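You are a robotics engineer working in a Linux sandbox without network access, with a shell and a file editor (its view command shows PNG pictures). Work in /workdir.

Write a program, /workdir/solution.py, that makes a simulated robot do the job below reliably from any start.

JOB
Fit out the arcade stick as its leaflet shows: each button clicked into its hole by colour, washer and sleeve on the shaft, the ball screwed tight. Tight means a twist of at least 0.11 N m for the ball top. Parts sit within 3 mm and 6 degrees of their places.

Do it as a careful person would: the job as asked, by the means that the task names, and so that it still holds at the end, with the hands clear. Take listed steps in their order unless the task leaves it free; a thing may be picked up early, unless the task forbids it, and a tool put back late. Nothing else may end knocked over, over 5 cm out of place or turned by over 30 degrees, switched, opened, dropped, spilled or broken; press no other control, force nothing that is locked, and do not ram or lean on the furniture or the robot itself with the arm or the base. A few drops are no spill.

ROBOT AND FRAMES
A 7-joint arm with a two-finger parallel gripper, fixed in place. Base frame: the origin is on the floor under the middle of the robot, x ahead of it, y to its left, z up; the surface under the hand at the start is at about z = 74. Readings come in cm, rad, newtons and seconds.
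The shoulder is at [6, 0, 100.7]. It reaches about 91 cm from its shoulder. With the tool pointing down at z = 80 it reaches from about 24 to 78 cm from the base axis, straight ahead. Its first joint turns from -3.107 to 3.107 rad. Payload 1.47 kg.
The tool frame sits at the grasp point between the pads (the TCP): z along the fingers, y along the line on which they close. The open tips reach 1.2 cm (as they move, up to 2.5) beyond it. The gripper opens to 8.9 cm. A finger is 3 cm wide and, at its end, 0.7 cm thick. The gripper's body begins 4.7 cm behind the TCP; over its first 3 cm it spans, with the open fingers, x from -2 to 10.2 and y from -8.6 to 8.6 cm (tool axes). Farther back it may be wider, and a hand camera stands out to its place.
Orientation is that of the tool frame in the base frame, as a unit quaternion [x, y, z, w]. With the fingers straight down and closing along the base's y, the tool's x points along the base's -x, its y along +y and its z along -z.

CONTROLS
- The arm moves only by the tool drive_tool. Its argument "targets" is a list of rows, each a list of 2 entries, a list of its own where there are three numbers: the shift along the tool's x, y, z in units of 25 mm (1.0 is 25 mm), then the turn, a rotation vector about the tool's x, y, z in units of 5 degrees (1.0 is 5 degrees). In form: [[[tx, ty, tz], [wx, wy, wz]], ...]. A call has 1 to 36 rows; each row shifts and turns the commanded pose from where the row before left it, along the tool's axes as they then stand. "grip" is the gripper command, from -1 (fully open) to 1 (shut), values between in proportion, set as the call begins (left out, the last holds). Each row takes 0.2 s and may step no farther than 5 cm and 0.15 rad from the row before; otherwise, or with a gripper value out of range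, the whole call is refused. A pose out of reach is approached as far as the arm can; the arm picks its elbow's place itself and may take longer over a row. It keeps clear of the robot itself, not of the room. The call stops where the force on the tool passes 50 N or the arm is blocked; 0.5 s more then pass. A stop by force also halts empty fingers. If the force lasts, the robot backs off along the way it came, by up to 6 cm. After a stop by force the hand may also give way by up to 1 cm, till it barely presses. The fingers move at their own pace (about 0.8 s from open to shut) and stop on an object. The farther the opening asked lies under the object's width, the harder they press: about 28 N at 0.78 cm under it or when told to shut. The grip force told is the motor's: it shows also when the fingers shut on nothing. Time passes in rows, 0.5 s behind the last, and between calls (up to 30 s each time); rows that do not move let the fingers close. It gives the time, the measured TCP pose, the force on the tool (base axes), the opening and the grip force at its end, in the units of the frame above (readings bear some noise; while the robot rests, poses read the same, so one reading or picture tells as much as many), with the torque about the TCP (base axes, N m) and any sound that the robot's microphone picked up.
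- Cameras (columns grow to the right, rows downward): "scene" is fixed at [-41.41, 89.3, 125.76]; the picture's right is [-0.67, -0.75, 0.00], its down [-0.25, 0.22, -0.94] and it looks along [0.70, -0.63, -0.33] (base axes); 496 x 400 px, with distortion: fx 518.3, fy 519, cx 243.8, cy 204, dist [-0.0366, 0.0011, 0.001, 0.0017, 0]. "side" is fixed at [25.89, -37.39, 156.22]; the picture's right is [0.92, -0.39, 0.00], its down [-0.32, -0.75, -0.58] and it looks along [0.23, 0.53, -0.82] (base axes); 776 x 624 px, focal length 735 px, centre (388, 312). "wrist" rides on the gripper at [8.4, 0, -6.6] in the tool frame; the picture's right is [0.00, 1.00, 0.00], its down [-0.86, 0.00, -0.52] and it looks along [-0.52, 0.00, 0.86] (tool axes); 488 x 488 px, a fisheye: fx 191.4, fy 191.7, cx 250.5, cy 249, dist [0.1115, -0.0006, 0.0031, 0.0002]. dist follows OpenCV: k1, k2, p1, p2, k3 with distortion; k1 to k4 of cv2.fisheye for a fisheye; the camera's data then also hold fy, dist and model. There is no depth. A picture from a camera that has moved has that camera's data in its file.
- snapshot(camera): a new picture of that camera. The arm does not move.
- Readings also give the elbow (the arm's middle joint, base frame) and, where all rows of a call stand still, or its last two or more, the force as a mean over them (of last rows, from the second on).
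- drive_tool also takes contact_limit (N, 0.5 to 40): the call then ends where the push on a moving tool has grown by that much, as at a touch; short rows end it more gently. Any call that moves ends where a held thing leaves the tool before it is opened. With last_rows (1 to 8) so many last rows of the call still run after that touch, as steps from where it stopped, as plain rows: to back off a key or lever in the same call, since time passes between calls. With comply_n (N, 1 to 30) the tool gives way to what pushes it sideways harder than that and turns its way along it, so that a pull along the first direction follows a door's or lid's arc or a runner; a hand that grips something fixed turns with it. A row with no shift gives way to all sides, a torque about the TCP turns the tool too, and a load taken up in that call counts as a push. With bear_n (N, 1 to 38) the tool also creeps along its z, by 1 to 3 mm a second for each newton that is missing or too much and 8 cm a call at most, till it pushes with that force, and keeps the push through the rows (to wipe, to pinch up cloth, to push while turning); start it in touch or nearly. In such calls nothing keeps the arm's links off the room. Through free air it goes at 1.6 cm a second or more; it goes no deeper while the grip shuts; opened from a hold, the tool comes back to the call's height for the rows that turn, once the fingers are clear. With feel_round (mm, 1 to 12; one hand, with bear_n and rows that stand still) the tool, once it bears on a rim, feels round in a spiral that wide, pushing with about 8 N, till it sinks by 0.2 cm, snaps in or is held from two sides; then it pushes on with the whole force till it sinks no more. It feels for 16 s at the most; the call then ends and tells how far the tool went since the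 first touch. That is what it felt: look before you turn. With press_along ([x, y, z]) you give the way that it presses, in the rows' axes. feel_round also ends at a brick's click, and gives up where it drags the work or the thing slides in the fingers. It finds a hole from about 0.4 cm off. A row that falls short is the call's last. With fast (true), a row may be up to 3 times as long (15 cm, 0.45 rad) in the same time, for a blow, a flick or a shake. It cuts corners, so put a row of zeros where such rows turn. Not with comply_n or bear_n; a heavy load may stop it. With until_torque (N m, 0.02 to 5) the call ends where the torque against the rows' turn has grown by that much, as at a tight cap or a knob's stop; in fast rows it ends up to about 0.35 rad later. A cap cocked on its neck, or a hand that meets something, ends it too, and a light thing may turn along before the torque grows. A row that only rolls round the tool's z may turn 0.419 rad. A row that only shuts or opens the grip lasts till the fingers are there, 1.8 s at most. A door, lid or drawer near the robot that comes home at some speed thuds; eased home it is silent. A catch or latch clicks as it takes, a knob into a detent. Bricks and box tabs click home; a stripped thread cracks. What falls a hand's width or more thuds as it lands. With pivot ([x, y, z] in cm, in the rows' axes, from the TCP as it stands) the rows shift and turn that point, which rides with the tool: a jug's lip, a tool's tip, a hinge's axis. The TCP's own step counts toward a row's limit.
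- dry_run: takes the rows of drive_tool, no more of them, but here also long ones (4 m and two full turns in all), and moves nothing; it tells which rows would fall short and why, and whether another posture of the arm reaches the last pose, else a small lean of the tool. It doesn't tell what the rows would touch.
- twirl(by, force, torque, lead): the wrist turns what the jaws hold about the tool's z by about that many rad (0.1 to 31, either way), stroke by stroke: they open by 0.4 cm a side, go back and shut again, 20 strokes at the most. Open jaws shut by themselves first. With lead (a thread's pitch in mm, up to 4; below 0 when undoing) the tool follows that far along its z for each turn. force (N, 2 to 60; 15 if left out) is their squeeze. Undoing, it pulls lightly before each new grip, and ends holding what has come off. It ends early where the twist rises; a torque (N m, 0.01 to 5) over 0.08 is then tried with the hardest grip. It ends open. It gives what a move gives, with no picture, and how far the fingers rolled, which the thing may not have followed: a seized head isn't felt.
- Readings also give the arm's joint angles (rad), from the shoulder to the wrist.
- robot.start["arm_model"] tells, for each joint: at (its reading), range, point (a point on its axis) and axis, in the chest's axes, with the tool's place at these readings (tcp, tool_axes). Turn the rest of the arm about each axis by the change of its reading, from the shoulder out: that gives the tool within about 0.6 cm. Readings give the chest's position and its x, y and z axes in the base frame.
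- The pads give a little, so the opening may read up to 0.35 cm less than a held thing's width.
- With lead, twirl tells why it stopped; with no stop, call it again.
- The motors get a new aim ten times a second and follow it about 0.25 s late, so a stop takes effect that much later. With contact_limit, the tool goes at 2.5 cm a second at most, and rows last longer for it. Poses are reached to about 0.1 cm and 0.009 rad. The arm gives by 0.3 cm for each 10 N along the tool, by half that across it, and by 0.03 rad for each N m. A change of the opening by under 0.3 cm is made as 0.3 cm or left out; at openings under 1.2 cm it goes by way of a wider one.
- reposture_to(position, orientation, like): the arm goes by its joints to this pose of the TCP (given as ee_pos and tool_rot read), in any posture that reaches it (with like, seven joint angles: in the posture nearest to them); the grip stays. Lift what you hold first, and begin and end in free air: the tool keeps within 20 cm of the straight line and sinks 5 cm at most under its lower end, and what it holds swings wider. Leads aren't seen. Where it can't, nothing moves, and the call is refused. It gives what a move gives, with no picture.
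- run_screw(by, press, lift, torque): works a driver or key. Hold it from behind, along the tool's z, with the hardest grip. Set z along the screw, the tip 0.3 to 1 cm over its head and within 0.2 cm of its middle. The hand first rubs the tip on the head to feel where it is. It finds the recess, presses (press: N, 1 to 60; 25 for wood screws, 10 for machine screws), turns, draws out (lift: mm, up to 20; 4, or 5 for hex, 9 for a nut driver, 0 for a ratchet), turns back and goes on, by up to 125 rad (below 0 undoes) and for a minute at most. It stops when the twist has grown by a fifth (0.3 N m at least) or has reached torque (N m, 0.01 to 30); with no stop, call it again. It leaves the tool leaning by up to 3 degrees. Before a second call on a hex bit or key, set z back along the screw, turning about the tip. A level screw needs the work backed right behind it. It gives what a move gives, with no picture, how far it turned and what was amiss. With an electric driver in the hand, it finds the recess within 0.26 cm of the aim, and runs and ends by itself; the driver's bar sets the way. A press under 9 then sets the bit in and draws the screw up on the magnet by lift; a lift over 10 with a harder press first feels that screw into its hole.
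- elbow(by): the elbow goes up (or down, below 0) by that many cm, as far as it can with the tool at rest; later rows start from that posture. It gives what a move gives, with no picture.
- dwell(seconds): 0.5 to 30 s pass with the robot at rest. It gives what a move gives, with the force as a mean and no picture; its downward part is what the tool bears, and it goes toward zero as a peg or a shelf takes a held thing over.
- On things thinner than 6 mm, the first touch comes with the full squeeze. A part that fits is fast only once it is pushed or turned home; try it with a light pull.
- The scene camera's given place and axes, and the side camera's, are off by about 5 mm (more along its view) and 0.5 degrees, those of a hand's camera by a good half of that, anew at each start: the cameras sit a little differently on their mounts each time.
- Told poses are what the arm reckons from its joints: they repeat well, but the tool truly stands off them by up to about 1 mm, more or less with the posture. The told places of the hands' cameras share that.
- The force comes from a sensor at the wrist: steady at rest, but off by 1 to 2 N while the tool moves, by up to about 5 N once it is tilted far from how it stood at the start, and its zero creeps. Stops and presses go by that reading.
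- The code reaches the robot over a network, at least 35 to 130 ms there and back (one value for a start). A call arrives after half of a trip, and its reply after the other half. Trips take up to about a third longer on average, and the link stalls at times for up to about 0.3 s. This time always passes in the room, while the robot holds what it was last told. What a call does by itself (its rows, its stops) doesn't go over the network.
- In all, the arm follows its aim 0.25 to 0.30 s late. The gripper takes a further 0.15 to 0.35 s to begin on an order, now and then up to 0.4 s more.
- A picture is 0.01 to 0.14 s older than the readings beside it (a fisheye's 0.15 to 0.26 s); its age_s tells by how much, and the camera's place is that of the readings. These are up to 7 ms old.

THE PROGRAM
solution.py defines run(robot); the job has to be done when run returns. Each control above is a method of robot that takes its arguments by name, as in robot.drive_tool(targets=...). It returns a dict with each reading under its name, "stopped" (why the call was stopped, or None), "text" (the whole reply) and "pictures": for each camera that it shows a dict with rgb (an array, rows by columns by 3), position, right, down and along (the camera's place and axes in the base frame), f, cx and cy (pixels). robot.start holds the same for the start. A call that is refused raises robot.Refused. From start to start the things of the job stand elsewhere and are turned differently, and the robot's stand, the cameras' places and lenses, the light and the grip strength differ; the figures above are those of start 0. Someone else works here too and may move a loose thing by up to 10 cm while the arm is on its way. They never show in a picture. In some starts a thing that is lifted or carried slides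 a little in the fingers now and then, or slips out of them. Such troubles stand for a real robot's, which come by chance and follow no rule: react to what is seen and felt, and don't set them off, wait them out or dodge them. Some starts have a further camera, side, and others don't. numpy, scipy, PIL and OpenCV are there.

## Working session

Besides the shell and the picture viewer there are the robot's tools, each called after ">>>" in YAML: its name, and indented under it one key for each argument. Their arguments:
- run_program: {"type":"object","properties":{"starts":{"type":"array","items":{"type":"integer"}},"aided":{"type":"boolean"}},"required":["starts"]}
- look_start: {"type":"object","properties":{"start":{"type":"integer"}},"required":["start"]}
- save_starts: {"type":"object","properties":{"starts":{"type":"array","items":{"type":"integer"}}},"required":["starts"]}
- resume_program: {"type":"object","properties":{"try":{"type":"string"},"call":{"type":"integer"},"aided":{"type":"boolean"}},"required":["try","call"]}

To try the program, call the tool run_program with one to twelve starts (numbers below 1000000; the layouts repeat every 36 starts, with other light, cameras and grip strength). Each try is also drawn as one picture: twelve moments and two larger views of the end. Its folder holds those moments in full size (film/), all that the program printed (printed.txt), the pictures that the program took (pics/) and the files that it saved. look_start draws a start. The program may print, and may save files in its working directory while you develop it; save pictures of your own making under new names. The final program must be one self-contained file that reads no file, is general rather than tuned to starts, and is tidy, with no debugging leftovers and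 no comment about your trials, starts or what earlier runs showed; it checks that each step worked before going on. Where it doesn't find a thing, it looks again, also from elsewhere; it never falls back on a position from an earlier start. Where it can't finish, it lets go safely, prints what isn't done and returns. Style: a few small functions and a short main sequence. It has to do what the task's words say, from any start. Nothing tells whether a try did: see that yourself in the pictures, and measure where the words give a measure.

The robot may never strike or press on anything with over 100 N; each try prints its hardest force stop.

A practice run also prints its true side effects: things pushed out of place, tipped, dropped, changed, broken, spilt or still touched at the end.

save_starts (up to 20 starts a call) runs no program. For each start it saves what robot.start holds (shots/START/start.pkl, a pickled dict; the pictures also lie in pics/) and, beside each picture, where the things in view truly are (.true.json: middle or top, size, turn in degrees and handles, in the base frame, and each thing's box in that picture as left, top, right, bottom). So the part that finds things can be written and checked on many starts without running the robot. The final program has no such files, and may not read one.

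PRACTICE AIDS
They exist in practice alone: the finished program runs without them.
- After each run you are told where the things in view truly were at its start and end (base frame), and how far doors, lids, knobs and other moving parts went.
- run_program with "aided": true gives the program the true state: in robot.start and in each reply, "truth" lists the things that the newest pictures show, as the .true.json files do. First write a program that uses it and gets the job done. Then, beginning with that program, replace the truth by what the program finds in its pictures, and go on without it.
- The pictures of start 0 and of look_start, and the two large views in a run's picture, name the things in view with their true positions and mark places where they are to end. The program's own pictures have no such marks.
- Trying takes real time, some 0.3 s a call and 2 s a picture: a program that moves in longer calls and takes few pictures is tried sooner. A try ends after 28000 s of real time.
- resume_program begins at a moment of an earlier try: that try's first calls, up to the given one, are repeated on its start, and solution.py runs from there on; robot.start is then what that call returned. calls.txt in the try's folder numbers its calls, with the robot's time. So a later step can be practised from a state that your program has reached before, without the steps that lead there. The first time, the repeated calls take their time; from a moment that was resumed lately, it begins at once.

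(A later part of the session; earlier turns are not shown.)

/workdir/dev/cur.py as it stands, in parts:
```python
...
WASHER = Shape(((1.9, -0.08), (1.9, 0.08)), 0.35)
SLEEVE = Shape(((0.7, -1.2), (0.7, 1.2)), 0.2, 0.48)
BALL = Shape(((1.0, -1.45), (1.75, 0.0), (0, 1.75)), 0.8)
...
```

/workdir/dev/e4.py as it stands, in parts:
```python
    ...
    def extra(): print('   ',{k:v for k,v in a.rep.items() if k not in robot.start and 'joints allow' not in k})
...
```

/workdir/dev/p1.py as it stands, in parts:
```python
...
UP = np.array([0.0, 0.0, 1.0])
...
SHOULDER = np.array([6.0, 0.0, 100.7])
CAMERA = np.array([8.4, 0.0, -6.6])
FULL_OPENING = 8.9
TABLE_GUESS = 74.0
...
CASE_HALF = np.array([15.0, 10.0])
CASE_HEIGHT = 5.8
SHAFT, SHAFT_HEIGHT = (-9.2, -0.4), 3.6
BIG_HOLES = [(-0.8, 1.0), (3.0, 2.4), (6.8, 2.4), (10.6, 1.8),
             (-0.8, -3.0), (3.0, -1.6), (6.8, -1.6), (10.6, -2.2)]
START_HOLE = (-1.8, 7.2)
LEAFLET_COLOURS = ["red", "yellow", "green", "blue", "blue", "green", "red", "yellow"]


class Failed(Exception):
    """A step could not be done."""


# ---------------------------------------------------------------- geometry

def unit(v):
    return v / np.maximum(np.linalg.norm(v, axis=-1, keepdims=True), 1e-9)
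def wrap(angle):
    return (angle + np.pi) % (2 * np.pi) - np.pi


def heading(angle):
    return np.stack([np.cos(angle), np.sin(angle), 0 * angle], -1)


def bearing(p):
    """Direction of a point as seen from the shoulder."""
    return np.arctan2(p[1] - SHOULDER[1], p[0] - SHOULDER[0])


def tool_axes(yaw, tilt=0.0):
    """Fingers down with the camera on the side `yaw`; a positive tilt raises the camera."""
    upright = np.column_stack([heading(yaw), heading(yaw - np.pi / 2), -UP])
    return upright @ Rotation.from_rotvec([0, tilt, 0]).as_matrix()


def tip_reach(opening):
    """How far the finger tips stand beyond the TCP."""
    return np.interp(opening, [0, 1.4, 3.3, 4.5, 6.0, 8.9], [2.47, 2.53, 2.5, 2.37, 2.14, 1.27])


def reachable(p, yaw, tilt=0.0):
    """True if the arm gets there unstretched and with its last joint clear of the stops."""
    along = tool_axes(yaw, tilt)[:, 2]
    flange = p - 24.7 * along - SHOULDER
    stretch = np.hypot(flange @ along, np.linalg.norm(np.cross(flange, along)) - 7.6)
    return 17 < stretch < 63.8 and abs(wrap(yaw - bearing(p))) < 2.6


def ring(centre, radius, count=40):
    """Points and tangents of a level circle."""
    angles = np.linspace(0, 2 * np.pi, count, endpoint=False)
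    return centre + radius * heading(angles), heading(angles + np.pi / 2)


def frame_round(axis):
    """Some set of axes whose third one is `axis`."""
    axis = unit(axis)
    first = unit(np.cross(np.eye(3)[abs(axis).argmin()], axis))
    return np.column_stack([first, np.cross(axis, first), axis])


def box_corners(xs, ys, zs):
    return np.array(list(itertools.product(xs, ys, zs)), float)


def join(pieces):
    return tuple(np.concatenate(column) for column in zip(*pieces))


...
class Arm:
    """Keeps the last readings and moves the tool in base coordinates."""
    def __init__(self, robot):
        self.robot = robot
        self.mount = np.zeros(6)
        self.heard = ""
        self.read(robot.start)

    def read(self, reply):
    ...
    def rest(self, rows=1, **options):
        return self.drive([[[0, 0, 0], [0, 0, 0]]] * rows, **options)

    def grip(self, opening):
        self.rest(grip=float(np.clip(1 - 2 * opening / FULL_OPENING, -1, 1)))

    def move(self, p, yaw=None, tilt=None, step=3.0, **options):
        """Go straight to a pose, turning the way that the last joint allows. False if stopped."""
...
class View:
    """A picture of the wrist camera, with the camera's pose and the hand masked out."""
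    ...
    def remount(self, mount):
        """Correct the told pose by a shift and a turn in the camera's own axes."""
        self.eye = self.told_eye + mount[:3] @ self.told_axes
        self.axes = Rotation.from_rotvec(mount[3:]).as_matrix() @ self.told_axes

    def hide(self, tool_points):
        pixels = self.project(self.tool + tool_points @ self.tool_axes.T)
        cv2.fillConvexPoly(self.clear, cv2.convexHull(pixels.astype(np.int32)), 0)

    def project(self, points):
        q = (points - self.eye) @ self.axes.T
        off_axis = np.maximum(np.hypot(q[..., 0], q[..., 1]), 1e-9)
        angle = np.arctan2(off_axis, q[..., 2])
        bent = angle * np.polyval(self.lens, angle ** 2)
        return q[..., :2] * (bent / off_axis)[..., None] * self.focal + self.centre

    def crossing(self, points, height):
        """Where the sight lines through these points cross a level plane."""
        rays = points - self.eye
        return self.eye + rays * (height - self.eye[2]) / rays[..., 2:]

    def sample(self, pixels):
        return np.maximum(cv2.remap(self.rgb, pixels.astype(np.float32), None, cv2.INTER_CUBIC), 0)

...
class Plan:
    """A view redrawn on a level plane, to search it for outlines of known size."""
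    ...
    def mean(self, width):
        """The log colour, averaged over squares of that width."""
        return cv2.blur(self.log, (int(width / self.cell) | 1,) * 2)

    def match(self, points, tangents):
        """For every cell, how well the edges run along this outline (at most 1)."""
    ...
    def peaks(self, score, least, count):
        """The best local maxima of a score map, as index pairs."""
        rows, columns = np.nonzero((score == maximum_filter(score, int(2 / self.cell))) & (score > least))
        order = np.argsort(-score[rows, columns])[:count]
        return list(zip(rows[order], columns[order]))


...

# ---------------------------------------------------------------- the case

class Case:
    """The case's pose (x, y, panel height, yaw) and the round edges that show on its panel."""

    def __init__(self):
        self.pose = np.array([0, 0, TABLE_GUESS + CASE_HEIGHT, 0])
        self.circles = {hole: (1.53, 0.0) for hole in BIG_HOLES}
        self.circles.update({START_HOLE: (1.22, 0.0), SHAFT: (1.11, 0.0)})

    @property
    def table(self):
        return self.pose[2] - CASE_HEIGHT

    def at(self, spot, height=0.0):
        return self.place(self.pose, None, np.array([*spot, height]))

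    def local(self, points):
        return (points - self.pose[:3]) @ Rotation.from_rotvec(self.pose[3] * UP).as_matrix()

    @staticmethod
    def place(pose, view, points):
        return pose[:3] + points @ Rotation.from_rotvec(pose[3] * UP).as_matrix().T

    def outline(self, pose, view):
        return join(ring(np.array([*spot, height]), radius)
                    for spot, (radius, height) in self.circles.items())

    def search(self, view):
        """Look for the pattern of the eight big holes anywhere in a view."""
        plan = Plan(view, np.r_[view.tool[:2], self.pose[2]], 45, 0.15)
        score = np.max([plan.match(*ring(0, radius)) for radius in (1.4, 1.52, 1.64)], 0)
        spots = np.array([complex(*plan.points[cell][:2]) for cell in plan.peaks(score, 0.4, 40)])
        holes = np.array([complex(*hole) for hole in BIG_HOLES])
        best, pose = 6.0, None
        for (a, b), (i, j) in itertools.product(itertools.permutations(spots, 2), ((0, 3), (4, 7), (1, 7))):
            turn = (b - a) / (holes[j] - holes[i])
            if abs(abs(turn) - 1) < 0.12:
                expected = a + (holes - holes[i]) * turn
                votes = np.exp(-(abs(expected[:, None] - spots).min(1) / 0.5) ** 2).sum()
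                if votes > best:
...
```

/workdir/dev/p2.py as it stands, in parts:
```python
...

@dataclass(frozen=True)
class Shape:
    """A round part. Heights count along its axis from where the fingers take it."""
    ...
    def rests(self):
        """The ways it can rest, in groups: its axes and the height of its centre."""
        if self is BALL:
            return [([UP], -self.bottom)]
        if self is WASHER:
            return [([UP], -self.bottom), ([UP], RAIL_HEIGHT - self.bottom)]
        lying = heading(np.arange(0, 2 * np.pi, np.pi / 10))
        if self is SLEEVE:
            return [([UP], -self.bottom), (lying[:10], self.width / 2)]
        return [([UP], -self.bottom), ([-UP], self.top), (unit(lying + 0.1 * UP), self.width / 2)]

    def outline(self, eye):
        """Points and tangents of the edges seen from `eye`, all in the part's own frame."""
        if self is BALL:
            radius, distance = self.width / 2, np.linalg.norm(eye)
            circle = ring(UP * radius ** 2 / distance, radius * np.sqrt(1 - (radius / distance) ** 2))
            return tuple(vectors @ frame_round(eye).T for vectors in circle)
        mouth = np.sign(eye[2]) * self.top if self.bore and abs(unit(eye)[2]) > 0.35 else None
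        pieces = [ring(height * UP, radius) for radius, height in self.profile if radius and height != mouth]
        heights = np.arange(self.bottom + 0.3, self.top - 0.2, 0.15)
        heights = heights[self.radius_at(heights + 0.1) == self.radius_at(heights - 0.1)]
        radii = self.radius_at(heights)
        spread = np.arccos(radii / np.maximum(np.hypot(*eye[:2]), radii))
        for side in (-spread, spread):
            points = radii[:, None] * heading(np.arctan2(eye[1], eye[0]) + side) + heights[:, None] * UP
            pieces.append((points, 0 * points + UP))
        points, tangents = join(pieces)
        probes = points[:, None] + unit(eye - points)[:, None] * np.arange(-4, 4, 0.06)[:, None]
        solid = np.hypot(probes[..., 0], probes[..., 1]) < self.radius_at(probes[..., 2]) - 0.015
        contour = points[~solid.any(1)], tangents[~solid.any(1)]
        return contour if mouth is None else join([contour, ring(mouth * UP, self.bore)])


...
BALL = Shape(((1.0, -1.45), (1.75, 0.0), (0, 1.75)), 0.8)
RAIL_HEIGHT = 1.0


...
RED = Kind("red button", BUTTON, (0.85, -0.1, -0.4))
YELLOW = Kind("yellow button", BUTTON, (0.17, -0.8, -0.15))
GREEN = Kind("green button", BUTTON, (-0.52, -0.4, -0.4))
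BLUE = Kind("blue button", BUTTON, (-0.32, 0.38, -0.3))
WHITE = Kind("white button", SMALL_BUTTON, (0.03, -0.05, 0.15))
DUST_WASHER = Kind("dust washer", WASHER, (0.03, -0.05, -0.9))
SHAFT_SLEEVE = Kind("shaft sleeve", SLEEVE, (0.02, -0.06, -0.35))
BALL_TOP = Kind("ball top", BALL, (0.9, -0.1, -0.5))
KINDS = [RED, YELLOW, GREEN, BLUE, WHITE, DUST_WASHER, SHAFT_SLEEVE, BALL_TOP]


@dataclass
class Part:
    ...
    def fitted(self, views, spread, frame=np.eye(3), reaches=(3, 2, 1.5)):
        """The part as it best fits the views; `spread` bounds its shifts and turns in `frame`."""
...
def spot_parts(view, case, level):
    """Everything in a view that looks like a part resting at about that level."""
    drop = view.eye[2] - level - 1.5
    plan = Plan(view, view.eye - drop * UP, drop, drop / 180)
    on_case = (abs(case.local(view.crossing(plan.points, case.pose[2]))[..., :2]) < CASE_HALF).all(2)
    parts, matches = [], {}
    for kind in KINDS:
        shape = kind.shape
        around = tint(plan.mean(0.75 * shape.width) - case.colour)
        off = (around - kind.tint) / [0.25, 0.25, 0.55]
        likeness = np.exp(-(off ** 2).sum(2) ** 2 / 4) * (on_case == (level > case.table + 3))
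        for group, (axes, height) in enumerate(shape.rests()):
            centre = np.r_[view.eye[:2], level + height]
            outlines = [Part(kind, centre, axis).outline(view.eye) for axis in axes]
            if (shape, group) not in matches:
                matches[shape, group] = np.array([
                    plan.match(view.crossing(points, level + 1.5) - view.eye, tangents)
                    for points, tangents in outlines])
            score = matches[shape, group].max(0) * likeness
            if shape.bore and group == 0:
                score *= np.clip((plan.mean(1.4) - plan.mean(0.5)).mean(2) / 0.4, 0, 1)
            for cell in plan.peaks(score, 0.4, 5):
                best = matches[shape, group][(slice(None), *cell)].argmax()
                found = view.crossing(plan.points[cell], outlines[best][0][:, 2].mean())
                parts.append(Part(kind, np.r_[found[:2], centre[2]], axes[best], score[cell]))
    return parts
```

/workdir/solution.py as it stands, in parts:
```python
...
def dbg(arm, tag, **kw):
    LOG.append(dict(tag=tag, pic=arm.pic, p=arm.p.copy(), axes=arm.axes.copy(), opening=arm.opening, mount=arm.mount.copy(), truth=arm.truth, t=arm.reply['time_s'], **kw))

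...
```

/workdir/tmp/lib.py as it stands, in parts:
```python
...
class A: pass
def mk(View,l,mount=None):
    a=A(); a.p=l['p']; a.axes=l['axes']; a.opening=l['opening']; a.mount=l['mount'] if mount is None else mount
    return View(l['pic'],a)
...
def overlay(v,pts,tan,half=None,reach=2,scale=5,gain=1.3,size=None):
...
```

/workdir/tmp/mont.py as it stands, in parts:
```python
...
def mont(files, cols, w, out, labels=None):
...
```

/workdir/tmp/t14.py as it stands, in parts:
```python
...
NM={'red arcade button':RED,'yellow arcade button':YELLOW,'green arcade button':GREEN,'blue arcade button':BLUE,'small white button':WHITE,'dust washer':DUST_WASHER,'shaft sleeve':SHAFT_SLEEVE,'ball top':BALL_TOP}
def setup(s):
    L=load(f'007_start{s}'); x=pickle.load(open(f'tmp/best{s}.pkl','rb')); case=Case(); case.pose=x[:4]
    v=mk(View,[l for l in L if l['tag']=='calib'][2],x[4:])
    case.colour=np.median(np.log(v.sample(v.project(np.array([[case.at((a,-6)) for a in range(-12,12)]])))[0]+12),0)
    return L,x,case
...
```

```bash
cd /workdir && cat > tmp/t17.py <<'E'
from t14 import *
ims=[]
for s in (1,2,13):
  L,x,case=setup(s)
  for i,l in enumerate(L):
    if l['tag']=='nadir' and (i>len(L)-19 or 'red' in l['kind'] or 'blue' in l['kind'] and s==2):
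        v=mk(View,l,x[4:]); k=NM[l['kind']]; c=np.array(l['centre']); z=case.table+{WASHER:1.3,BALL:1.85,SLEEVE:1.6}.get(k.shape,2.48)
        p=[p for p in spot_parts(v,case,case.table+.3) if p.kind is k and p.axis[2]>.9 and np.hypot(*(p.centre-c)[:2])<1][0]; p.centre[2]=z
        p=p.fitted([v],[.5,.5,.001,.001,.001,.001]); h=L[i+2]
        old=c-UP*{WASHER:0,SLEEVE:0,BALL:.15}.get(k.shape,-.65); hold=h['hold']+(p.centre-old)@h['axes']; hold[1]=0
        out=''
        for m in L[i+2:i+4]:
            w=mk(View,m,x[4:]); q=Part(k,m['p']+m['axes']@hold,m['axes']@(UP@h['axes']))
            f=q.fitted([w],[.3,.3,.3,.001,.15,.001],m['axes']); g=q.fitted([w],[.001,.3,.001,.001,.001,.001],m['axes'])
            out+=f" | {((f.centre-q.centre)@m['axes']).round(2)} p{(np.cross(q.axis,f.axis)@m['axes'])[1]:.2f} {f.score:.2f} y{((g.centre-q.centre)@m['axes'])[1]:.2f} {g.score:.2f}"
            if s==2 and m['tag']=='over': ims.append(overlay(w,*f.outline(w.eye),size=330,gain=1.6))
        print(s,k.name[:6],out)
mont(ims,4,330,'tmp/a.png')
E
python3 tmp/t17.py
```

```text
1 red bu  | [ 0.18  0.12 -0.03] p-0.06 0.94 y0.11 0.61 | [ 0.16  0.17 -0.03] p-0.01 0.91 y0.19 0.30
1 red bu  | [-0.    0.09  0.02] p-0.07 0.95 y0.07 0.77 | [-0.03  0.16 -0.05] p-0.02 0.84 y0.19 0.51
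1 white   | [-0.14  0.16  0.01] p-0.00 0.86 y-0.03 0.42 | [-0.15  0.06  0.05] p0.03 0.77 y-0.01 0.38
1 dust w  | [-0.06  0.14 -0.01] p-0.01 1.00 y0.11 0.67 | [-0.02  0.12 -0.02] p-0.01 0.73 y0.13 0.73
1 shaft   | [ 0.48  0.2  -0.75] p-0.08 0.73 y0.11 0.24 | [ 0.68  0.14 -0.86] p-0.11 0.84 y0.14 0.52
1 ball t  | [-0.1   0.18 -0.12] p0.04 0.92 y-0.03 0.24 | [-0.    0.13 -0.1 ] p-0.00 1.00 y0.07 0.28
2 red bu  | [-0.06  0.09 -0.04] p-0.08 0.86 y-0.09 0.28 | [-0.12  0.04  0.05] p-0.03 0.95 y0.08 0.36
2 blue b  | [-0.03  0.02 -0.05] p-0.06 0.96 y0.01 0.28 | [-0.06  0.02  0.06] p-0.04 0.98 y0.03 0.83
2 blue b  | [ 0.12 -0.01 -0.04] p-0.09 0.80 y-0.02 0.75 | [0.02 0.03 0.03] p-0.03 0.95 y0.03 0.97
2 red bu  | [ 0.03  0.03 -0.01] p-0.08 0.96 y0.01 0.78 | [ 0.06  0.03 -0.02] p-0.10 0.96 y0.02 0.71
2 white   | [-0.13  0.08 -0.04] p-0.02 0.88 y0.07 0.14 | [ 0.    0.04 -0.06] p-0.07 0.86 y0.07 0.34
2 dust w  | [-0.02  0.11 -0.14] p0.01 0.93 y-0.05 0.30 | [ 0.03  0.11 -0.06] p0.01 0.89 y0.11 0.86
2 shaft   | [ 0.57  0.08 -0.74] p-0.11 0.80 y0.01 0.43 | [ 0.8   0.07 -0.91] p-0.11 0.93 y0.06 0.59
2 ball t  | [ 0.    0.09 -0.14] p0.03 0.96 y0.02 0.24 | [ 0.06  0.04 -0.1 ] p0.10 0.96 y0.04 0.88
13 red bu  | [-0.04  0.    0.  ] p-0.06 0.82 y0.07 0.47 | [-0.03 -0.1   0.07] p-0.06 0.89 y-0.09 0.80
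13 red bu  | [ 0.05 -0.04 -0.01] p-0.08 0.93 y-0.04 0.81 | [ 0.11 -0.06 -0.02] p-0.11 0.86 y-0.07 0.82
13 white   | [-0.14 -0.04 -0.12] p-0.01 0.77 y0.06 0.20 | [-0.02 -0.07 -0.04] p-0.04 0.85 y-0.06 0.44
13 dust w  | [-0.01 -0.08 -0.04] p0.00 1.00 y-0.08 1.00 | [-0.03 -0.06 -0.04] p0.00 1.00 y-0.03 0.69
13 shaft   | [ 0.15 -0.07 -0.3 ] p0.09 0.75 y-0.03 0.60 | [ 0.43  0.07 -0.2 ] p-0.02 0.50 y0.01 0.28
13 ball t  | [-0.17 -0.   -0.1 ] p0.03 0.92 y0.14 0.42 | [-0.03 -0.06 -0.13] p0.05 0.96 y0.09 0.33
```

View /workdir/tmp/a.png

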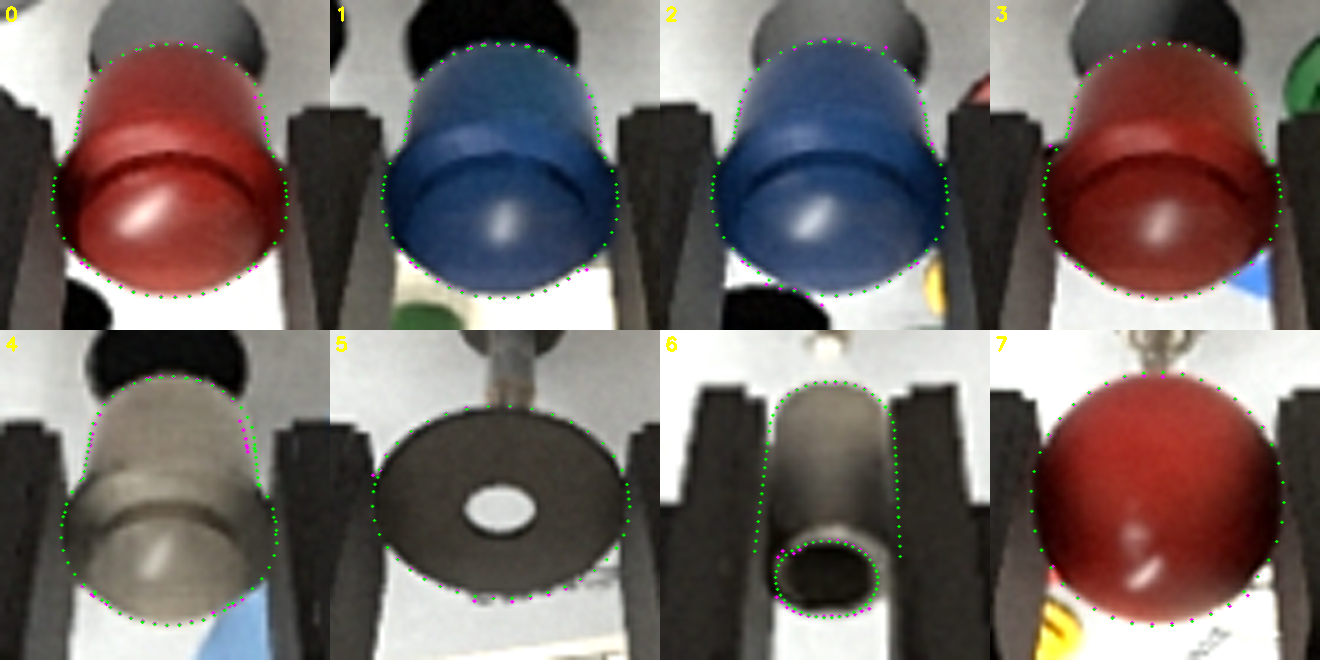

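```bash
cd /workdir && python3 - <<'E'
s=open('/workdir/dev/p1.py').read()
a=s.index('# ---------------------------------------------------------------- the case')
s=s[:a].rstrip()+'\n'
s=s.replace('''class Failed(Exception):
    """A step could not be done."""
''','''class Failed(Exception):
    """A step could not be done."""


class Mishap(Failed):
    """Something went amiss that a new attempt may put right."""
''')
s=s.replace('''LEAFLET_COLOURS = ["red", "yellow", "green", "blue", "blue", "green", "red", "yellow"]
''','''FREE_SPOTS = [(-9.0, -6.8), (7.5, 7.0), (3.0, -7.0), (-9.0, 6.5)]
TRAY_FLOOR, RAIL_HEIGHT = 0.4, 1.2
''')
s=s.replace('''    def hide(self, tool_points):
        pixels = self.project(self.tool + tool_points @ self.tool_axes.T)
''','''    def hide(self, tool_points):
        pixels = self.project(self.tool + tool_points @ self.tool_axes.T)
''')
open('/workdir/dev/p1.py','w').write(s)
s=open('/workdir/dev/p2.py').read()
s=s.replace("RAIL_HEIGHT = 1.0\n","").replace("([UP], RAIL_HEIGHT - self.bottom)","([UP], RAIL_HEIGHT - TRAY_FLOOR - self.bottom)")
s=s.replace('''KINDS = [RED, YELLOW, GREEN, BLUE, WHITE, DUST_WASHER, SHAFT_SLEEVE, BALL_TOP]
''','''KINDS = [RED, YELLOW, GREEN, BLUE, WHITE, DUST_WASHER, SHAFT_SLEEVE, BALL_TOP]
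LEAFLET_BUTTONS = list(zip([RED, YELLOW, GREEN, BLUE, BLUE, GREEN, RED, YELLOW, WHITE],
                           BIG_HOLES + [START_HOLE]))
''')
s=s.replace('''@dataclass
class Part:''','''@dataclass(eq=False)
class Part:''')
s=s.replace('''    def outline(self, eye):
        own = frame_round(self.axis)''','''    def moved(self, origin, axes):
        """The part, given in a frame with this origin and these axes, in the outer frame."""
        return Part(self.kind, origin + axes @ self.centre, axes @ self.axis, self.score)

    def within(self, origin, axes):
        return self.moved(-origin @ axes, axes.T)

    def apart(self, other):
        return np.linalg.norm(self.centre - other.centre)

    def outline(self, eye):
        own = frame_round(self.axis)''')
s=s.replace('''    return parts
''','''    return [part for part in parts if not case.holds(part)]
''')
s+='''

# ---------------------------------------------------------------- the case

class Case:
    """The case's pose (x, y, panel height, yaw), its open holes and the parts fitted so far."""

    def __init__(self):
        self.pose = np.array([0, 0, TABLE_GUESS + CASE_HEIGHT, 0])
        self.holes = {**dict.fromkeys(BIG_HOLES, 1.53), START_HOLE: 1.22, SHAFT: 1.11}
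        self.parts = []
        self.colour = None

    @property
    def table(self):
        return self.pose[2] - CASE_HEIGHT

    @property
    def forward(self):
        """The direction across the case that leads away from the robot."""
        return self.pose[3] + np.pi / 2 * np.sign(np.sin(bearing(self.pose) - self.pose[3]))

    def at(self, spot, height=0.0):
        return self.place(self.pose, None, np.array([*spot, height]))

    def local(self, points):
        return (points - self.pose[:3]) @ Rotation.from_rotvec(self.pose[3] * UP).as_matrix()

    @staticmethod
    def place(pose, view, points):
        return pose[:3] + points @ Rotation.from_rotvec(pose[3] * UP).as_matrix().T

    def outline(self, pose, view):
        points, tangents = join([ring(np.array([*hole, 0]), radius) for hole, radius in self.holes.items()]
                                + [part.outline(self.local(view.eye)) for part in self.parts])
        return points[points[:, 2] >= 0], tangents[points[:, 2] >= 0]

    def add(self, kind, hole, height):
        self.holes.pop(hole, None)
        self.parts.append(Part(kind, np.array([*hole, height]), UP))

    def holds(self, part):
        """True if what was seen there is an open hole or a part already fitted."""
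        x, y, height = self.local(part.centre)
        taken = [fitted.centre[:2] for fitted in self.parts] + [SHAFT]
        return height > 0 and np.linalg.norm(np.subtract(taken, (x, y)), axis=1).min() < 1.3

    def room(self, points):
        """The least distance of these points from the case with its buttons and lever."""
        local = self.local(points)
        boxes = [((0, 0, -3), (*CASE_HALF, 3)), ((4.9, -0.3, 0), (7.4, 4.4, 0.6)),
                 ((*SHAFT, 0), (0.7, 0.7, SHAFT_HEIGHT))]
        return min(np.linalg.norm(np.maximum(abs(local - middle) - half, 0), axis=1).min()
                   for middle, half in boxes)

    def search(self, view):
        """Look for the pattern of the eight big holes anywhere in a view."""
        plan = Plan(view, np.r_[view.tool[:2], self.pose[2]], 45, 0.15)
        score = np.max([plan.match(*ring(0, radius)) for radius in (1.4, 1.52, 1.64)], 0)
        spots = np.array([complex(*plan.points[cell][:2]) for cell in plan.peaks(score, 0.4, 40)])
        holes = np.array([complex(*hole) for hole in BIG_HOLES])
        best, pose = 6.0, None
        for (a, b), (i, j) in itertools.product(itertools.permutations(spots, 2), ((0, 3), (4, 7), (1, 7))):
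            turn = (b - a) / (holes[j] - holes[i])
            if abs(abs(turn) - 1) < 0.12:
                expected = a + (holes - holes[i]) * turn
                votes = np.exp(-(abs(expected[:, None] - spots).min(1) / 0.5) ** 2).sum()
                if votes > best:
                    middle = expected.mean() - holes.mean() * turn / abs(turn)
                    best, pose = votes, [middle.real, middle.imag, self.pose[2], np.angle(turn)]
        if pose is not None:
            self.pose = np.array(pose)
        return pose is not None

    def track(self, view):
        """Refine the pose in a view. False if the case isn't where it was."""
        pose, shares = fit_edges([view], self.outline, self.place, self.pose, np.array([1, 1, 0.001, 0.1]))
        if shares[0] > 0.55:
            self.pose = np.r_[pose[:2], self.pose[2], pose[3]]
        return shares[0] > 0.55
'''
open('/workdir/dev/p2.py','w').write(s)
E
cat > dev/p3.py <<'E'


# ---------------------------------------------------------------- getting about

def block_points(*spans):
    return box_corners(*(np.linspace(*span, 5) for span in spans))


def finger_points(opening):
    half, tip = opening / 2, tip_reach(opening)
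    return np.vstack([block_points((-1.5, 1.5), side * (half + np.array([0, 0.7])), (tip - 2, tip))
                      for side in (-1, 1)])


def hand_points(opening):
    """Points that fill out the fingers, their links, the body and the camera, in the tool frame."""
    half, tip = opening / 2, tip_reach(opening)
    blocks = [((-2.3, 2.3), (-5, 5), (-9, -4.5)), ((-4, 4), (-5.5, 5.5), (-28, -11)),
              ((-6, -3), (-2.5, 2.5), (-13, -8)), ((7, 11), (-1.6, 1.6), (-10, -5.5))]
    for side in (-1, 1):
        blocks += [((-1.5, 1.5), side * (half + np.array([0, 1.8])), (tip - 5, tip - 2.2)),
                   ((-1, 1), side * (half + np.array([0, 4.2])), (-7, tip - 6))]
    return np.vstack([finger_points(opening)] + [block_points(*block) for block in blocks])


def safe_level(arm, case, tilt):
    """The TCP height at which the hand and its load pass over the lever."""
    sink = max(-(hand_points(arm.opening) @ tool_axes(0.0, t)[2]).min() for t in (0.0, tilt))
    hang = 0.4 - arm.held.kind.shape.bottom if arm.held else 0.0
    return case.pose[2] + SHAFT_HEIGHT + 0.8 + sink + max(hang - 0.8, 0.4)


def travel(arm, case, p, yaw, tilt=0.0):
    """Go up, across and down to a pose."""
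    level = max(safe_level(arm, case, t) for t in (arm.tilt, tilt))
    done = arm.p[2] > level - 0.3 or arm.move(np.r_[arm.p[:2], level])
    done = done and arm.move(np.r_[p[:2], max(level, p[2])], yaw, tilt)
    if not (done and (p[2] > level - 0.1 or arm.move(p, yaw, tilt, step=0.5, contact_limit=8))):
        raise Mishap(f"the move was stopped ({arm.stopped})")


def camera_over(point, level, yaw, tilt):
    """The TCP position at this level that puts the camera straight above a point."""
    return np.r_[(point - tool_axes(yaw, tilt) @ CAMERA)[:2], level]


def look_down(arm, case, point, yaw, tilt):
    p = camera_over(point, safe_level(arm, case, tilt), yaw, tilt)
    while not reachable(p, yaw, tilt) and np.linalg.norm(p - SHOULDER) > 50:
        p -= heading(bearing(p))
    travel(arm, case, p, yaw, tilt)
    return arm.look()


# ---------------------------------------------------------------- finding things

def find_case(arm, case):
    """Find the case from where the hand is, or else from high up along the bench."""
    if case.search(arm.look()):
        return
    for radius, direction in itertools.product((50, 38, 60), (0.6, 0.0, 1.2, -0.6, 1.8)):
        travel(arm, case, SHOULDER + radius * heading(direction) + 4 * UP, direction, 0.2)
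        if case.search(arm.look()):
            return
    raise Failed("the case was not found")


def touch_panel(arm, case):
    spot = case.at((-4.5, -5.0))
    arm.grip(0)
    travel(arm, case, spot + 4.5 * UP, arm.yaw)
    if arm.move(spot + UP, step=0.2, contact_limit=3):
        raise Mishap("the panel was not felt")
    case.pose[2] = arm.p[2] - tip_reach(0)
    arm.move(arm.p + 5 * UP)
    arm.grip(FULL_OPENING)


def view_case(arm, case):
    """Pictures of the panel from five sides, with the big holes' pixels in each."""
    side = np.sign(wrap(arm.yaw - bearing(arm.p))) or 1
    views, pixels = [], []
    for turn, x, height in ((2.4, 8, 11), (1.3, -5, 9), (0, 3, 13), (-1.3, 9, 9), (-2.4, -5, 11)):
        yaw = bearing(case.at((x, 0))) + side * turn
        travel(arm, case, case.at((x, 0), height) - 4 * heading(yaw), yaw)
        view = arm.look()
        if not case.search(view):
            raise Mishap("the case is out of sight")
        pose, _ = fit_edges([view], case.outline, case.place, case.pose, np.array([1, 1, 2, 0.1]), (5, 3, 2))
        views.append(view)
        pixels.append(view.project(case.place(pose, view, np.c_[BIG_HOLES, np.zeros(8)])))
    return views, pixels


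def calibrate(arm, case):
    """Measure the case's pose and colour, and how the camera sits on the hand."""
    def place(x, view, points):
        view.remount(x[4:])
        return case.place(x, view, points)

    def residuals(x):
        gaps = [view.project(place(x, view, np.c_[BIG_HOLES, np.zeros(8)])) - seen
                for view, seen in zip(views, pixels)]
        return np.r_[np.ravel(gaps), (x - start) / spread]

    find_case(arm, case)
    views, pixels = view_case(arm, case)
    touch_panel(arm, case)
    start, spread = np.r_[case.pose, arm.mount], np.array([2, 2, 0.001, 0.1, 0.5, 0.5, 1, 0.02, 0.02, 0.02])
    x, shares = fit_edges(views, case.outline, place, least_squares(residuals, start, x_scale=spread).x, spread)
    if shares.min() < 0.6:
        raise Mishap("the pictures of the case disagree")
    case.pose, arm.mount = x[:4], x[4:]
    bare = np.array([[case.at((along, -6)) for along in range(-12, 13)]])
    case.colour = np.median(np.log([view.sample(view.project(bare)) + 12 for view in views]), (0, 1, 2))


def survey(arm, case, shift):
    """Sweep the bench, `shift` ahead of the case's middle; returns the parts seen from two places."""
    arm.grip(FULL_OPENING)
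    along = heading(case.forward - np.pi / 2)
    along *= np.sign((case.pose[:3] - arm.p) @ along) or 1
    views = []
    for x in (-33, -22, -9, 9, 22, 33):
        point = case.pose[:3] + x * along + shift * heading(case.forward)
        yaw = bearing(point)
        point = point - max(np.linalg.norm((point - SHOULDER)[:2]) - 80, 0) * heading(yaw)
        for tilt in (0.45, 0.2, 0.0, 0.7):
            p = camera_over(point, case.table + 17, yaw, tilt)
            if reachable(p, yaw, tilt):
                travel(arm, case, p, yaw, tilt)
                views.append(arm.look())
                if abs(x) < 10 and not case.track(views[-1]) and case.search(views[-1]):
                    case.track(views[-1])
                break
    sightings = [spot_parts(view, case, case.table + TRAY_FLOOR) + spot_parts(view, case, case.pose[2])
                 for view in views]
    stock = []
    for first, second in itertools.combinations(sightings, 2):
        stock += [Part(a.kind, (a.centre + b.centre) / 2, a.axis, (a.score + b.score) / 2)
                  for a, b in itertools.product(first, second)
                  if a.kind is b.kind and a.apart(b) < 0.7 and abs(a.axis @ b.axis) > 0.8]
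    return stock


# ---------------------------------------------------------------- taking a part

@dataclass
class Grasp:
    p: np.ndarray
    yaw: float
    tilt: float

    @property
    def axes(self):
        return tool_axes(self.yaw, self.tilt)

    def back(self, distance):
        return self.p - distance * self.axes[:, 2], self.yaw, self.tilt


def floor_under(case, part):
    if case.local(part.centre)[2] > 0:
        return case.pose[2]
    lowest = min(np.min((part.centre + height * part.axis)[2] - radius * np.hypot(*part.axis[:2]))
                 for radius, height in part.kind.shape.profile)
    return case.table + TRAY_FLOOR * (lowest > case.table + TRAY_FLOOR / 2)


def righting_tilt(held):
    """The tool's tilt at which the held part stands upright."""
    return np.arctan2(-held.axis[0], -held.axis[2])


def fits_in(held):
    """True if the part can be fitted the way it is held."""
    most = {BALL: (-0.15, 0.15), WASHER: (-0.3, 0.6), SLEEVE: (-0.3, 0.7)}.get(held.kind.shape, (-0.25, 0.25))
    return most[0] < righting_tilt(held) < most[1]


def grasp_choices(case, part):
    """Grasps that close square to the part's axis and keep the finger tips off the floor."""
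    shape, spare = part.kind.shape, part.centre[2] - floor_under(case, part) - 0.08
    if abs(part.axis[2]) > 0.97:
        yaws = bearing(part.centre) + np.arange(-2.4, 2.41, 0.15)
    else:
        yaws = np.arctan2(part.axis[1], part.axis[0]) + np.array([0, np.pi])
    for yaw, tilt in itertools.product(yaws, (0, 0.12, 0.24, 0.36, 0.48, 0.6, 0.8, 1.05, -0.24, -0.5)):
        x = -np.clip(2 * tilt, -0.9, 0.9)
        overlap = min(shape.overlap, (spare - (1.5 - abs(x)) * abs(np.sin(tilt))) / np.cos(tilt))
        if overlap > -0.02:
            yield Grasp(part.centre - tool_axes(yaw, tilt) @ [x, 0, tip_reach(shape.width) - overlap], yaw, tilt)


def clutter_map(view, case, part):
    """A function that tells how many edges of other things lie under given points."""
    plan = Plan(view, np.r_[part.centre[:2], floor_under(case, part) + 0.9], 7, 0.1)
    edges = np.clip(2 * abs(plan.field) - 1, 0, 1)
    own = (view.crossing(part.outline(view.eye)[0], plan.points[0, 0, 2]) - plan.points[0, 0])[:, :2] / plan.cell
    mask = cv2.fillConvexPoly(np.zeros_like(edges), cv2.convexHull(own.round().astype(np.int32)), 1)
    edges = cv2.GaussianBlur(edges * (1 - cv2.dilate(mask, np.ones((7, 7)))), None, 2)
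    return lambda points: map_coordinates(edges, ((points - plan.points[0, 0]) / plan.cell).T[1::-1], order=1)


def plan_grasp(arm, case, part, clutter=None):
    """The reachable grasp that has most room and needs least turning of the part."""
    opening, floor = part.kind.shape.width + 1.0, floor_under(case, part)
    hand, fingers = hand_points(opening), finger_points(opening)

    def cost(grasp):
        points, tips = (grasp.p + cloud @ grasp.axes.T for cloud in (hand, fingers))
        lifted = np.r_[grasp.back(5)[0][:2], case.pose[2] + 8]
        if not all(reachable(p, grasp.yaw, grasp.tilt) for p in (grasp.p, lifted)):
            return np.inf
        room = min(case.room(points[len(fingers) * (floor > case.table + 3):]),
                   points[len(fingers):, 2].min() - case.table - 0.8)
        held = upside_up(part.within(grasp.p, grasp.axes))
        tilt = righting_tilt(held)
        turning = 3 * abs(grasp.tilt) if fits_in(held) else 4 + 4 * max(-0.52 - tilt, tilt - 1.05, 0)
        crowding = 0 if clutter is None else np.sum(clutter(tips) * (tips[:, 2] < floor + max(
            1.4, tips[:, 2].min() - floor + 0.1)))
        return (turning + 20 * max(0.8 - room, 0) + crowding + 0.3 * max(np.cos(grasp.yaw - case.forward), 0)
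                + 0.2 * abs(abs(wrap(grasp.yaw - bearing(grasp.p))) - 1.6)
                + 0.1 * abs(wrap(grasp.yaw - bearing(grasp.p)) - wrap(arm.yaw - bearing(arm.p))))

    best = min(grasp_choices(case, part), key=cost, default=None)
    if best is None or cost(best) == np.inf:
        raise Mishap(f"the {part.kind.name} is out of reach")
    return best


def upside_up(held):
    """A washer or sleeve goes on either way round: count its axis towards the hand."""
    if held.kind.shape in (WASHER, SLEEVE) and held.axis[2] > 0:
        return Part(held.kind, held.centre, -held.axis, held.score)
    return held


def settled(case, part, views):
    """The part fitted to the views, then set on the nearest level that can bear it."""
    if abs(part.axis[2]) < 0.9:
        return part.fitted(views, [0.5, 0.5, 0.15, 0.05, 0.05, 0.3])
    lean = 0.2 if part.axis[2] < 0 else 0.001
    free = part.fitted(views, [0.5, 0.5, 0.5, lean, lean, 0.001])
    shape = part.kind.shape
    levels = np.r_[case.pose[2], case.table + np.array([0, TRAY_FLOOR, RAIL_HEIGHT])] - shape.bottom
    level = levels[abs(levels - free.centre[2]).argmin()]
    if part.axis[2] < 0 or abs(level - free.centre[2]) > 0.3:
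        return free
    part = Part(part.kind, np.r_[free.centre[:2], level], UP).fitted(views[:1], [0.3, 0.3] + [0.001] * 4, reaches=(2, 1.5))
    return Part(part.kind, part.centre, UP, free.score)


def inspect(arm, case, guess):
    """Look at a part from above and from the side. Returns it with a grasp, the hand near it."""
    arm.grip(guess.kind.shape.width + 1.0)
    grasp = plan_grasp(arm, case, guess)
    above = look_down(arm, case, guess.centre, grasp.yaw, grasp.tilt)
    level = max(floor_under(case, guess), case.table + TRAY_FLOOR)
    rivals = [part for part in spot_parts(above, case, level) if np.hypot(*(part.centre - guess.centre)[:2]) < 1.5]
    alike = [part for part in rivals if part.kind is guess.kind]
    if not alike:
        raise Mishap(f"the {guess.kind.name} is not where it was")
    likely = max(alike, key=promise)
    clutter = clutter_map(above, case, likely)
    travel(arm, case, *plan_grasp(arm, case, likely, clutter).back(3.5))
    views = [above, arm.look()]
    part = max((settled(case, rival, views) for rival in rivals), key=promise)
    if part.kind is not guess.kind or part.score < 0.35:
        raise Mishap(f"that is not the {guess.kind.name}")
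    return part, plan_grasp(arm, case, part, clutter)


def promise(part):
    """How well a part was seen, with a lead for the way that parts are laid out."""
    return part.score + 0.1 * (part.axis[2] > 0.9)


def seen_in_hand(arm, view, held):
    """Where the held part appears to be, in the tool frame."""
    part = held.moved(arm.p, arm.axes)
    fit = part.fitted([view], [0.02, 0.3, 0.3, 0.001, 0.1, 0.001], arm.axes, (4, 2.5, 1.5))
    return fit.within(arm.p, arm.axes)


def pick(arm, case, guess):
    part, grasp = inspect(arm, case, guess)
    width = part.kind.shape.width
    if abs(wrap(grasp.yaw - arm.yaw)) + abs(grasp.tilt - arm.tilt) > 0.35:
        travel(arm, case, *grasp.back(3.5))
    for distance, step in ((1.2, 0.5), (0.4, 0.3), (0, 0.2)):
        if not arm.move(*grasp.back(distance), step=step, contact_limit=4) and np.linalg.norm(arm.p - grasp.p) > 0.25:
            raise Mishap(f"something is in the way to the {part.kind.name}")
    arm.grip(width - 1)
    if abs(arm.opening - width) > 0.15:
        arm.grip(width + 1)
        raise Mishap(f"the {part.kind.name} was missed")
    arm.held = upside_up(part.within(arm.p, arm.axes))
    arm.held.centre[1] = arm.held.axis[1] = 0
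    arm.sight = seen_in_hand(arm, arm.look(), arm.held)
    arm.held.centre[1] = arm.sight.centre[1]
    if not (arm.move(arm.p + 1.5 * UP, step=0.5) and arm.move(arm.p - 3 * arm.axes[:, 2])):
        raise Mishap(f"the {part.kind.name} was lost")


def check_hold(arm, view):
    """Follow a slide of the part in the fingers, and mask the part in the view."""
    held = arm.held
    sight = seen_in_hand(arm, view, arm.sight)
    if abs(arm.opening - held.kind.shape.width) > 0.3:
        raise Mishap(f"the {held.kind.name} was lost")
    turn = righting_tilt(sight) - righting_tilt(arm.sight)
    if sight.apart(arm.sight) > 0.2 or abs(turn) > 0.1:
        arm.held = Part(held.kind, held.centre + sight.centre - arm.sight.centre,
                        Rotation.from_rotvec([0, -turn, 0]).apply(held.axis))
        arm.sight = sight
    view.hide(sight.outline(CAMERA)[0] * 1.08 - sight.centre * 0.08)


def let_go(arm):
    width = arm.held.kind.shape.width
    arm.held = None
    arm.grip(width + 0.7)
    arm.move(arm.p + 3 * UP, step=1)


def set_down(arm, case):
    """Put the held part on a bare spot of the panel: upright if the hand can tilt so far, else lying."""
    held, shape = arm.held, arm.held.kind.shape
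    tilt, height = righting_tilt(held), -shape.bottom
    if not -0.65 < tilt < 1.15:
        tilt, height = tilt - np.sign(tilt) * 1.5, shape.width / 2
    hand = hand_points(shape.width + 0.7)[len(finger_points(0)):]

    def pose(spot, yaw):
        return case.at(spot, height) - tool_axes(yaw, tilt) @ held.centre

    def cost(choice):
        p, yaw = pose(*choice), choice[1]
        if not (reachable(p, yaw, tilt) and reachable(p + 7 * UP, yaw, tilt)):
            return np.inf
        points = p + hand @ tool_axes(yaw, tilt).T
        ahead = (points - case.pose[:3]) @ heading(case.forward) - 0.5 * (points[:, 2] - case.table)
        return -min(case.room(points), CASE_HALF[1] - ahead.max(), 2) + 0.1 * FREE_SPOTS.index(choice[0])

    spot, yaw = min(itertools.product(FREE_SPOTS, np.arange(-np.pi, np.pi, 0.2)), key=cost)
    travel(arm, case, pose(spot, yaw) + UP, yaw, tilt)
    arm.move(pose(spot, yaw) - 0.5 * UP, yaw, tilt, step=0.15, contact_limit=3)
    placed = Part(held.kind, case.at(spot, height), arm.axes @ held.axis, 1.0)
    let_go(arm)
    return placed


# ---------------------------------------------------------------- fitting a part

def insert(arm, case, hole, entry, depth, enough):
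    """Lower the held part `depth` into or onto its place; its lower end meets that at `entry`."""
    for attempt in range(4):
        tilt = righting_tilt(arm.held)
        turn = wrap(arm.yaw - bearing(arm.p)) if arm.held.kind.shape is not BALL else 2.4
        yaw = min(bearing(case.at(hole)) + np.arange(-2.4, 2.41, 0.1), key=lambda yaw: (
            not reachable(case.at(hole, 7), yaw, tilt), abs(yaw - bearing(case.at(hole)) - turn)))
        view = look_down(arm, case, case.at(hole), yaw, tilt)
        check_hold(arm, view)
        if not case.track(view):
            find_case(arm, case)
            continue
        if not fits_in(arm.held):
            break
        tilt = righting_tilt(arm.held)

        def pose(height):
            end = arm.held.centre + arm.held.kind.shape.bottom * arm.held.axis
            return case.at(hole, entry + height) - tool_axes(yaw, tilt) @ end

        travel(arm, case, pose(1.5), yaw, tilt)
        for height, step in ((0.7, 0.3), (0.25, 0.2), (-depth, 0.15)):
            if not arm.move(pose(height), yaw, tilt, step=step, contact_limit=6):
                break
        if attempt and arm.p[2] > pose(-enough)[2]:
            arm.rest(3, bear_n=4, feel_round=2.5, press_along=(-UP @ arm.axes).tolist())
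        if arm.p[2] <= pose(-enough)[2] and abs(arm.opening - arm.held.kind.shape.width) < 0.3:
            return
    raise Mishap(f"the {arm.held.kind.name} would not go in")


def fit_button(arm, case, hole):
    kind = arm.held.kind
    arm.heard = ""
    insert(arm, case, hole, 0, 0.8, 0.5)
    let_go(arm)
    arm.grip(0)
    for force in (20, 28):
        arm.move(case.at(hole, tip_reach(0) + 1.7), arm.yaw, 0.0, step=0.5, contact_limit=10)
        arm.move(case.at(hole, tip_reach(0) - 0.5), step=0.2, contact_limit=force)
        top = arm.p[2] - tip_reach(0) - case.pose[2]
        arm.move(arm.p + 3 * UP)
        if "snap" in arm.heard and top < 1.1:
            return case.add(kind, hole, 0.08)
    raise Mishap(f"the {kind.name} did not click")


def fit_washer(arm, case, hole):
    insert(arm, case, hole, SHAFT_HEIGHT, 2.8, 2.3)
    let_go(arm)
    case.add(DUST_WASHER, hole, 0.1)


def fit_sleeve(arm, case, hole):
    insert(arm, case, hole, SHAFT_HEIGHT, 3.1, 2.5)
    let_go(arm)


def fit_ball(arm, case, hole):
    insert(arm, case, hole, SHAFT_HEIGHT, 0.6, 0.15)
    arm.held = None
    for _ in range(5):
        if not arm.read(arm.robot.twirl(by=25, force=15, torque=0.16, lead=1.0)):
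            break
    tight = "torque asked" in (arm.stopped or "")
    arm.move(arm.p + 8 * UP)
    if not tight:
        raise Failed("the ball did not tighten")


def fetch(arm, case, stock, kind):
    """Get a part of this kind into the hand, held so that it can be fitted."""
    doubted = []
    for attempt in range(8):
        choices = [part for part in stock if part.kind is kind]
        if not choices:
            stock[:] = survey(arm, case, (0, -8, 6)[attempt % 3])
            continue
        guess = max(choices, key=lambda part: promise(part) - 0.2 * sum(part.apart(d) < 2 for d in doubted))
        stock[:] = [part for part in stock if np.hypot(*(part.centre - guess.centre)[:2]) > 2]
        try:
            pick(arm, case, guess)
        except Mishap as mishap:
            print(f"Looking again: {mishap}.")
            arm.held = None
            doubted.append(guess)
            stock.clear()
            continue
        if fits_in(arm.held):
            return
        stock.append(set_down(arm, case))
    raise Failed(f"no {kind.name} could be taken")


def install(arm, case, stock, kind, hole, fit):
    for _ in range(4):
        try:
            fetch(arm, case, stock, kind)
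            return fit(arm, case, hole)
        except Mishap as mishap:
            print(f"Trying again: {mishap}.")
            if arm.held and abs(arm.opening - kind.shape.width) < 0.3:
                stock.append(set_down(arm, case))
            else:
                arm.held = None
                stock.clear()
    raise Failed(f"the {kind.name} could not be fitted")


def run(robot):
    arm, case, stock = Arm(robot), Case(), []
    steps = [(kind, hole, fit_button) for kind, hole in LEAFLET_BUTTONS]
    steps += [(DUST_WASHER, SHAFT, fit_washer), (SHAFT_SLEEVE, SHAFT, fit_sleeve), (BALL_TOP, SHAFT, fit_ball)]
    try:
        calibrate(arm, case)
        while steps:
            install(arm, case, stock, *steps[0])
            steps.pop(0)
        print("The arcade stick is fitted out.")
    except Failed as failure:
        print(f"Stopped: {failure}. Not fitted: {', '.join(step[0].name for step in steps)}.")
    arm.move(arm.p + 5 * UP)
E
sed -i 's/        self.heard = ""\n        self.read/X/' dev/p1.py && python3 - <<'E'
s=open('/workdir/dev/p1.py').read()
s=s.replace('''        self.heard = ""
        self.read(robot.start)''','''        self.heard = ""
        self.held = self.sight = None
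        self.read(robot.start)''')
open('/workdir/dev/p1.py','w').write(s)
E
cat > dev/dbg.py <<'E'


# ---- debug layer (development only)
import pickle, sys, traceback
LOG, NOTES, G = [], [], {}
def _note(*a): NOTES.append(f"{G['arm'].reply.get('time_s', 0):7.1f} #{G.get('n', 0)} " + ' '.join(str(np.round(x, 2).tolist()) if isinstance(x, (np.ndarray, float)) else str(x) for x in a))
def _stack(n=2): return [f.name for f in traceback.extract_stack()[:-n] if f.name[0] not in '<_'][-4:]
_read = Arm.read
def read(self, reply):
    G['arm'] = self; G['n'] = G.get('n', -1) + 1; r = _read(self, reply)
    if reply.get('stopped') or reply.get('heard'): _note('   ', '/'.join(_stack()), self.p, 'open', self.opening, 'F', reply['wrist_force'], reply.get('heard'), str(reply.get('stopped'))[:150], reply.get('fingers rolled', ''))
    return r
Arm.read = read
def look(self):
    rep = self.robot.snapshot(camera="wrist"); pic = rep["pictures"]["wrist"]; G['n'] += 1
    c = G.get('case')
    LOG.append(dict(tag=_stack(1), pic=pic, p=self.p.copy(), axes=self.axes.copy(), opening=self.opening, mount=self.mount.copy(), truth=rep.get('truth') or [], t=self.reply['time_s'], n=G['n'],
        pose=c.pose.copy(), colour=c.colour, fitted=[(p.kind.name, p.centre) for p in c.parts], held=self.held and (self.held.kind.name, self.held.centre.copy(), self.held.axis.copy())))
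    return View(pic, self)
Arm.look = look
_init = Case.__init__
def init(self): _init(self); G['case'] = self
Case.__init__ = init
def _fmt(r):
    if isinstance(r, Part): return f"{r.kind.name}{r.centre.round(2).tolist()}{r.axis.round(2).tolist()}s{r.score:.2f}"
    if isinstance(r, Grasp): return f"grasp rel{wrap(r.yaw - bearing(r.p)):.2f} t{r.tilt}"
    if isinstance(r, tuple): return ' '.join(_fmt(x) for x in r)
    return ''
def _wrap(name, extra=None):
    f = globals()[name]
    def _g(*a, **k):
        try: r = f(*a, **k)
        except Failed as e: _note(name, 'RAISED', e); raise
        _note(name, f'v{len(LOG) - 1}', _fmt(r), *(extra(r, a) if extra else ())); return r
    globals()[name] = _g
_wrap('inspect'); _wrap('seen_in_hand'); _wrap('set_down'); _wrap('settled')
_wrap('calibrate', lambda r, a: (str(a[1].pose.round(3)), str(a[0].mount.round(4))))
_wrap('survey', lambda r, a: (len(r),))
_wrap('pick', lambda r, a: (_fmt(a[0].held), a[0].opening))
_wrap('insert', lambda r, a: (a[1].local(a[0].p + a[0].axes @ (a[0].held.centre + a[0].held.kind.shape.bottom * a[0].held.axis)) - [*a[2], a[3]], 'F', a[0].reply['wrist_force']))
_fe = fit_edges
def fit_edges(views, outline, place, start, spread, *a, **k):
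    x, sh = _fe(views, outline, place, start, spread, *a, **k)
    if len(x) == 10 or len(x) == 4 and spread[2] < .1: _note('  case', f'v{len(LOG) - 1}', str((x - start)[:4].round(3)), sh)
    return x, sh
_run = run
def run(robot):
    try: _run(robot)
    finally:
        pickle.dump(LOG, open('log.pkl', 'wb')); open('notes.txt', 'w').write('\n'.join(NOTES) + '\n')
E
cat > build.sh <<'E'
#!/bin/sh
cd /workdir; cat dev/p1.py dev/p2.py dev/p3.py > dev/cur.py
if [ "$1" = final ]; then cp dev/cur.py solution.py; else cat dev/cur.py $1 dev/dbg.py > solution.py; fi
python3 -c "import ast;ast.parse(open('solution.py').read())" && python3 -c "import solution" ; rm -rf __pycache__
E
chmod +x build.sh; ./build.sh
cat > tmp/t18.py <<'E'
from t14 import *
L,x,case=setup(2)
for i,l in enumerate(L):
    if l['tag']=='nadir' and i>len(L)-23:
        v=mk(View,l,x[4:]); k=NM[l['kind']]; c=np.array(l['centre'])
        p=max([p for p in spot_parts(v,case,case.table+.4) if p.kind is k and np.hypot(*(p.centre-c)[:2])<1],key=promise)
        arm=A(); arm.p=l['p']; arm.yaw=np.arctan2(l['axes'][1,0],l['axes'][0,0]); t=time.time()
        g=plan_grasp(arm,case,p,clutter_map(v,case,p)); h=upside_up(p.within(g.p,g.axes)); print(k.name,round(time.time()-t,2),g.yaw-bearing(g.p),g.tilt,h.centre,h.axis,righting_tilt(h))
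        q=settled(case,p,[v,mk(View,L[i+1],x[4:])]); print(q.centre-c,q.score)
for t in (.3,-.4): print(righting_tilt(Part(RED,UP,UP).within(UP,tool_axes(.5,t))))
h=Part(RED,UP,-UP); print(righting_tilt(Part(RED,UP,Rotation.from_rotvec([0,-.2,0]).apply(h.axis))))
E
python3 tmp/t18.py
```

```text
yellow button 0.14 2.2498721461434887 -0.24 [0.48  0.    1.998] [-0.238  0.    -0.971] 0.23999999999999996
[-0.002  0.016  0.65 ] 0.7246376811594203
white button 0.16 2.099794221107667 -0.24 [0.48  0.    2.009] [-0.238  0.    -0.971] 0.23999999999999996
[-0.072  0.076  0.65 ] 0.6351351351351351
dust washer 0.15 2.3999999999999977 0 [0.    0.    2.096] [ 0.  0. -1.] -0.0
[-0.046  0.048 -0.05 ] 1.0
shaft sleeve 0.14 2.3963506219262127 -0.5 [0.9  0.   2.33] [-0.479  0.    -0.878] 0.5
[ 0.162 -0.214 -0.43 ] 0.5584415584415584
ball top 0.16 -0.30000000000000115 0 [0.    0.    1.678] [ 0.  0. -1.] -0.0
[ 0.01   0.064 -0.18 ] 0.8
-0.30000000000000004
0.39999999999999997
-0.2
```

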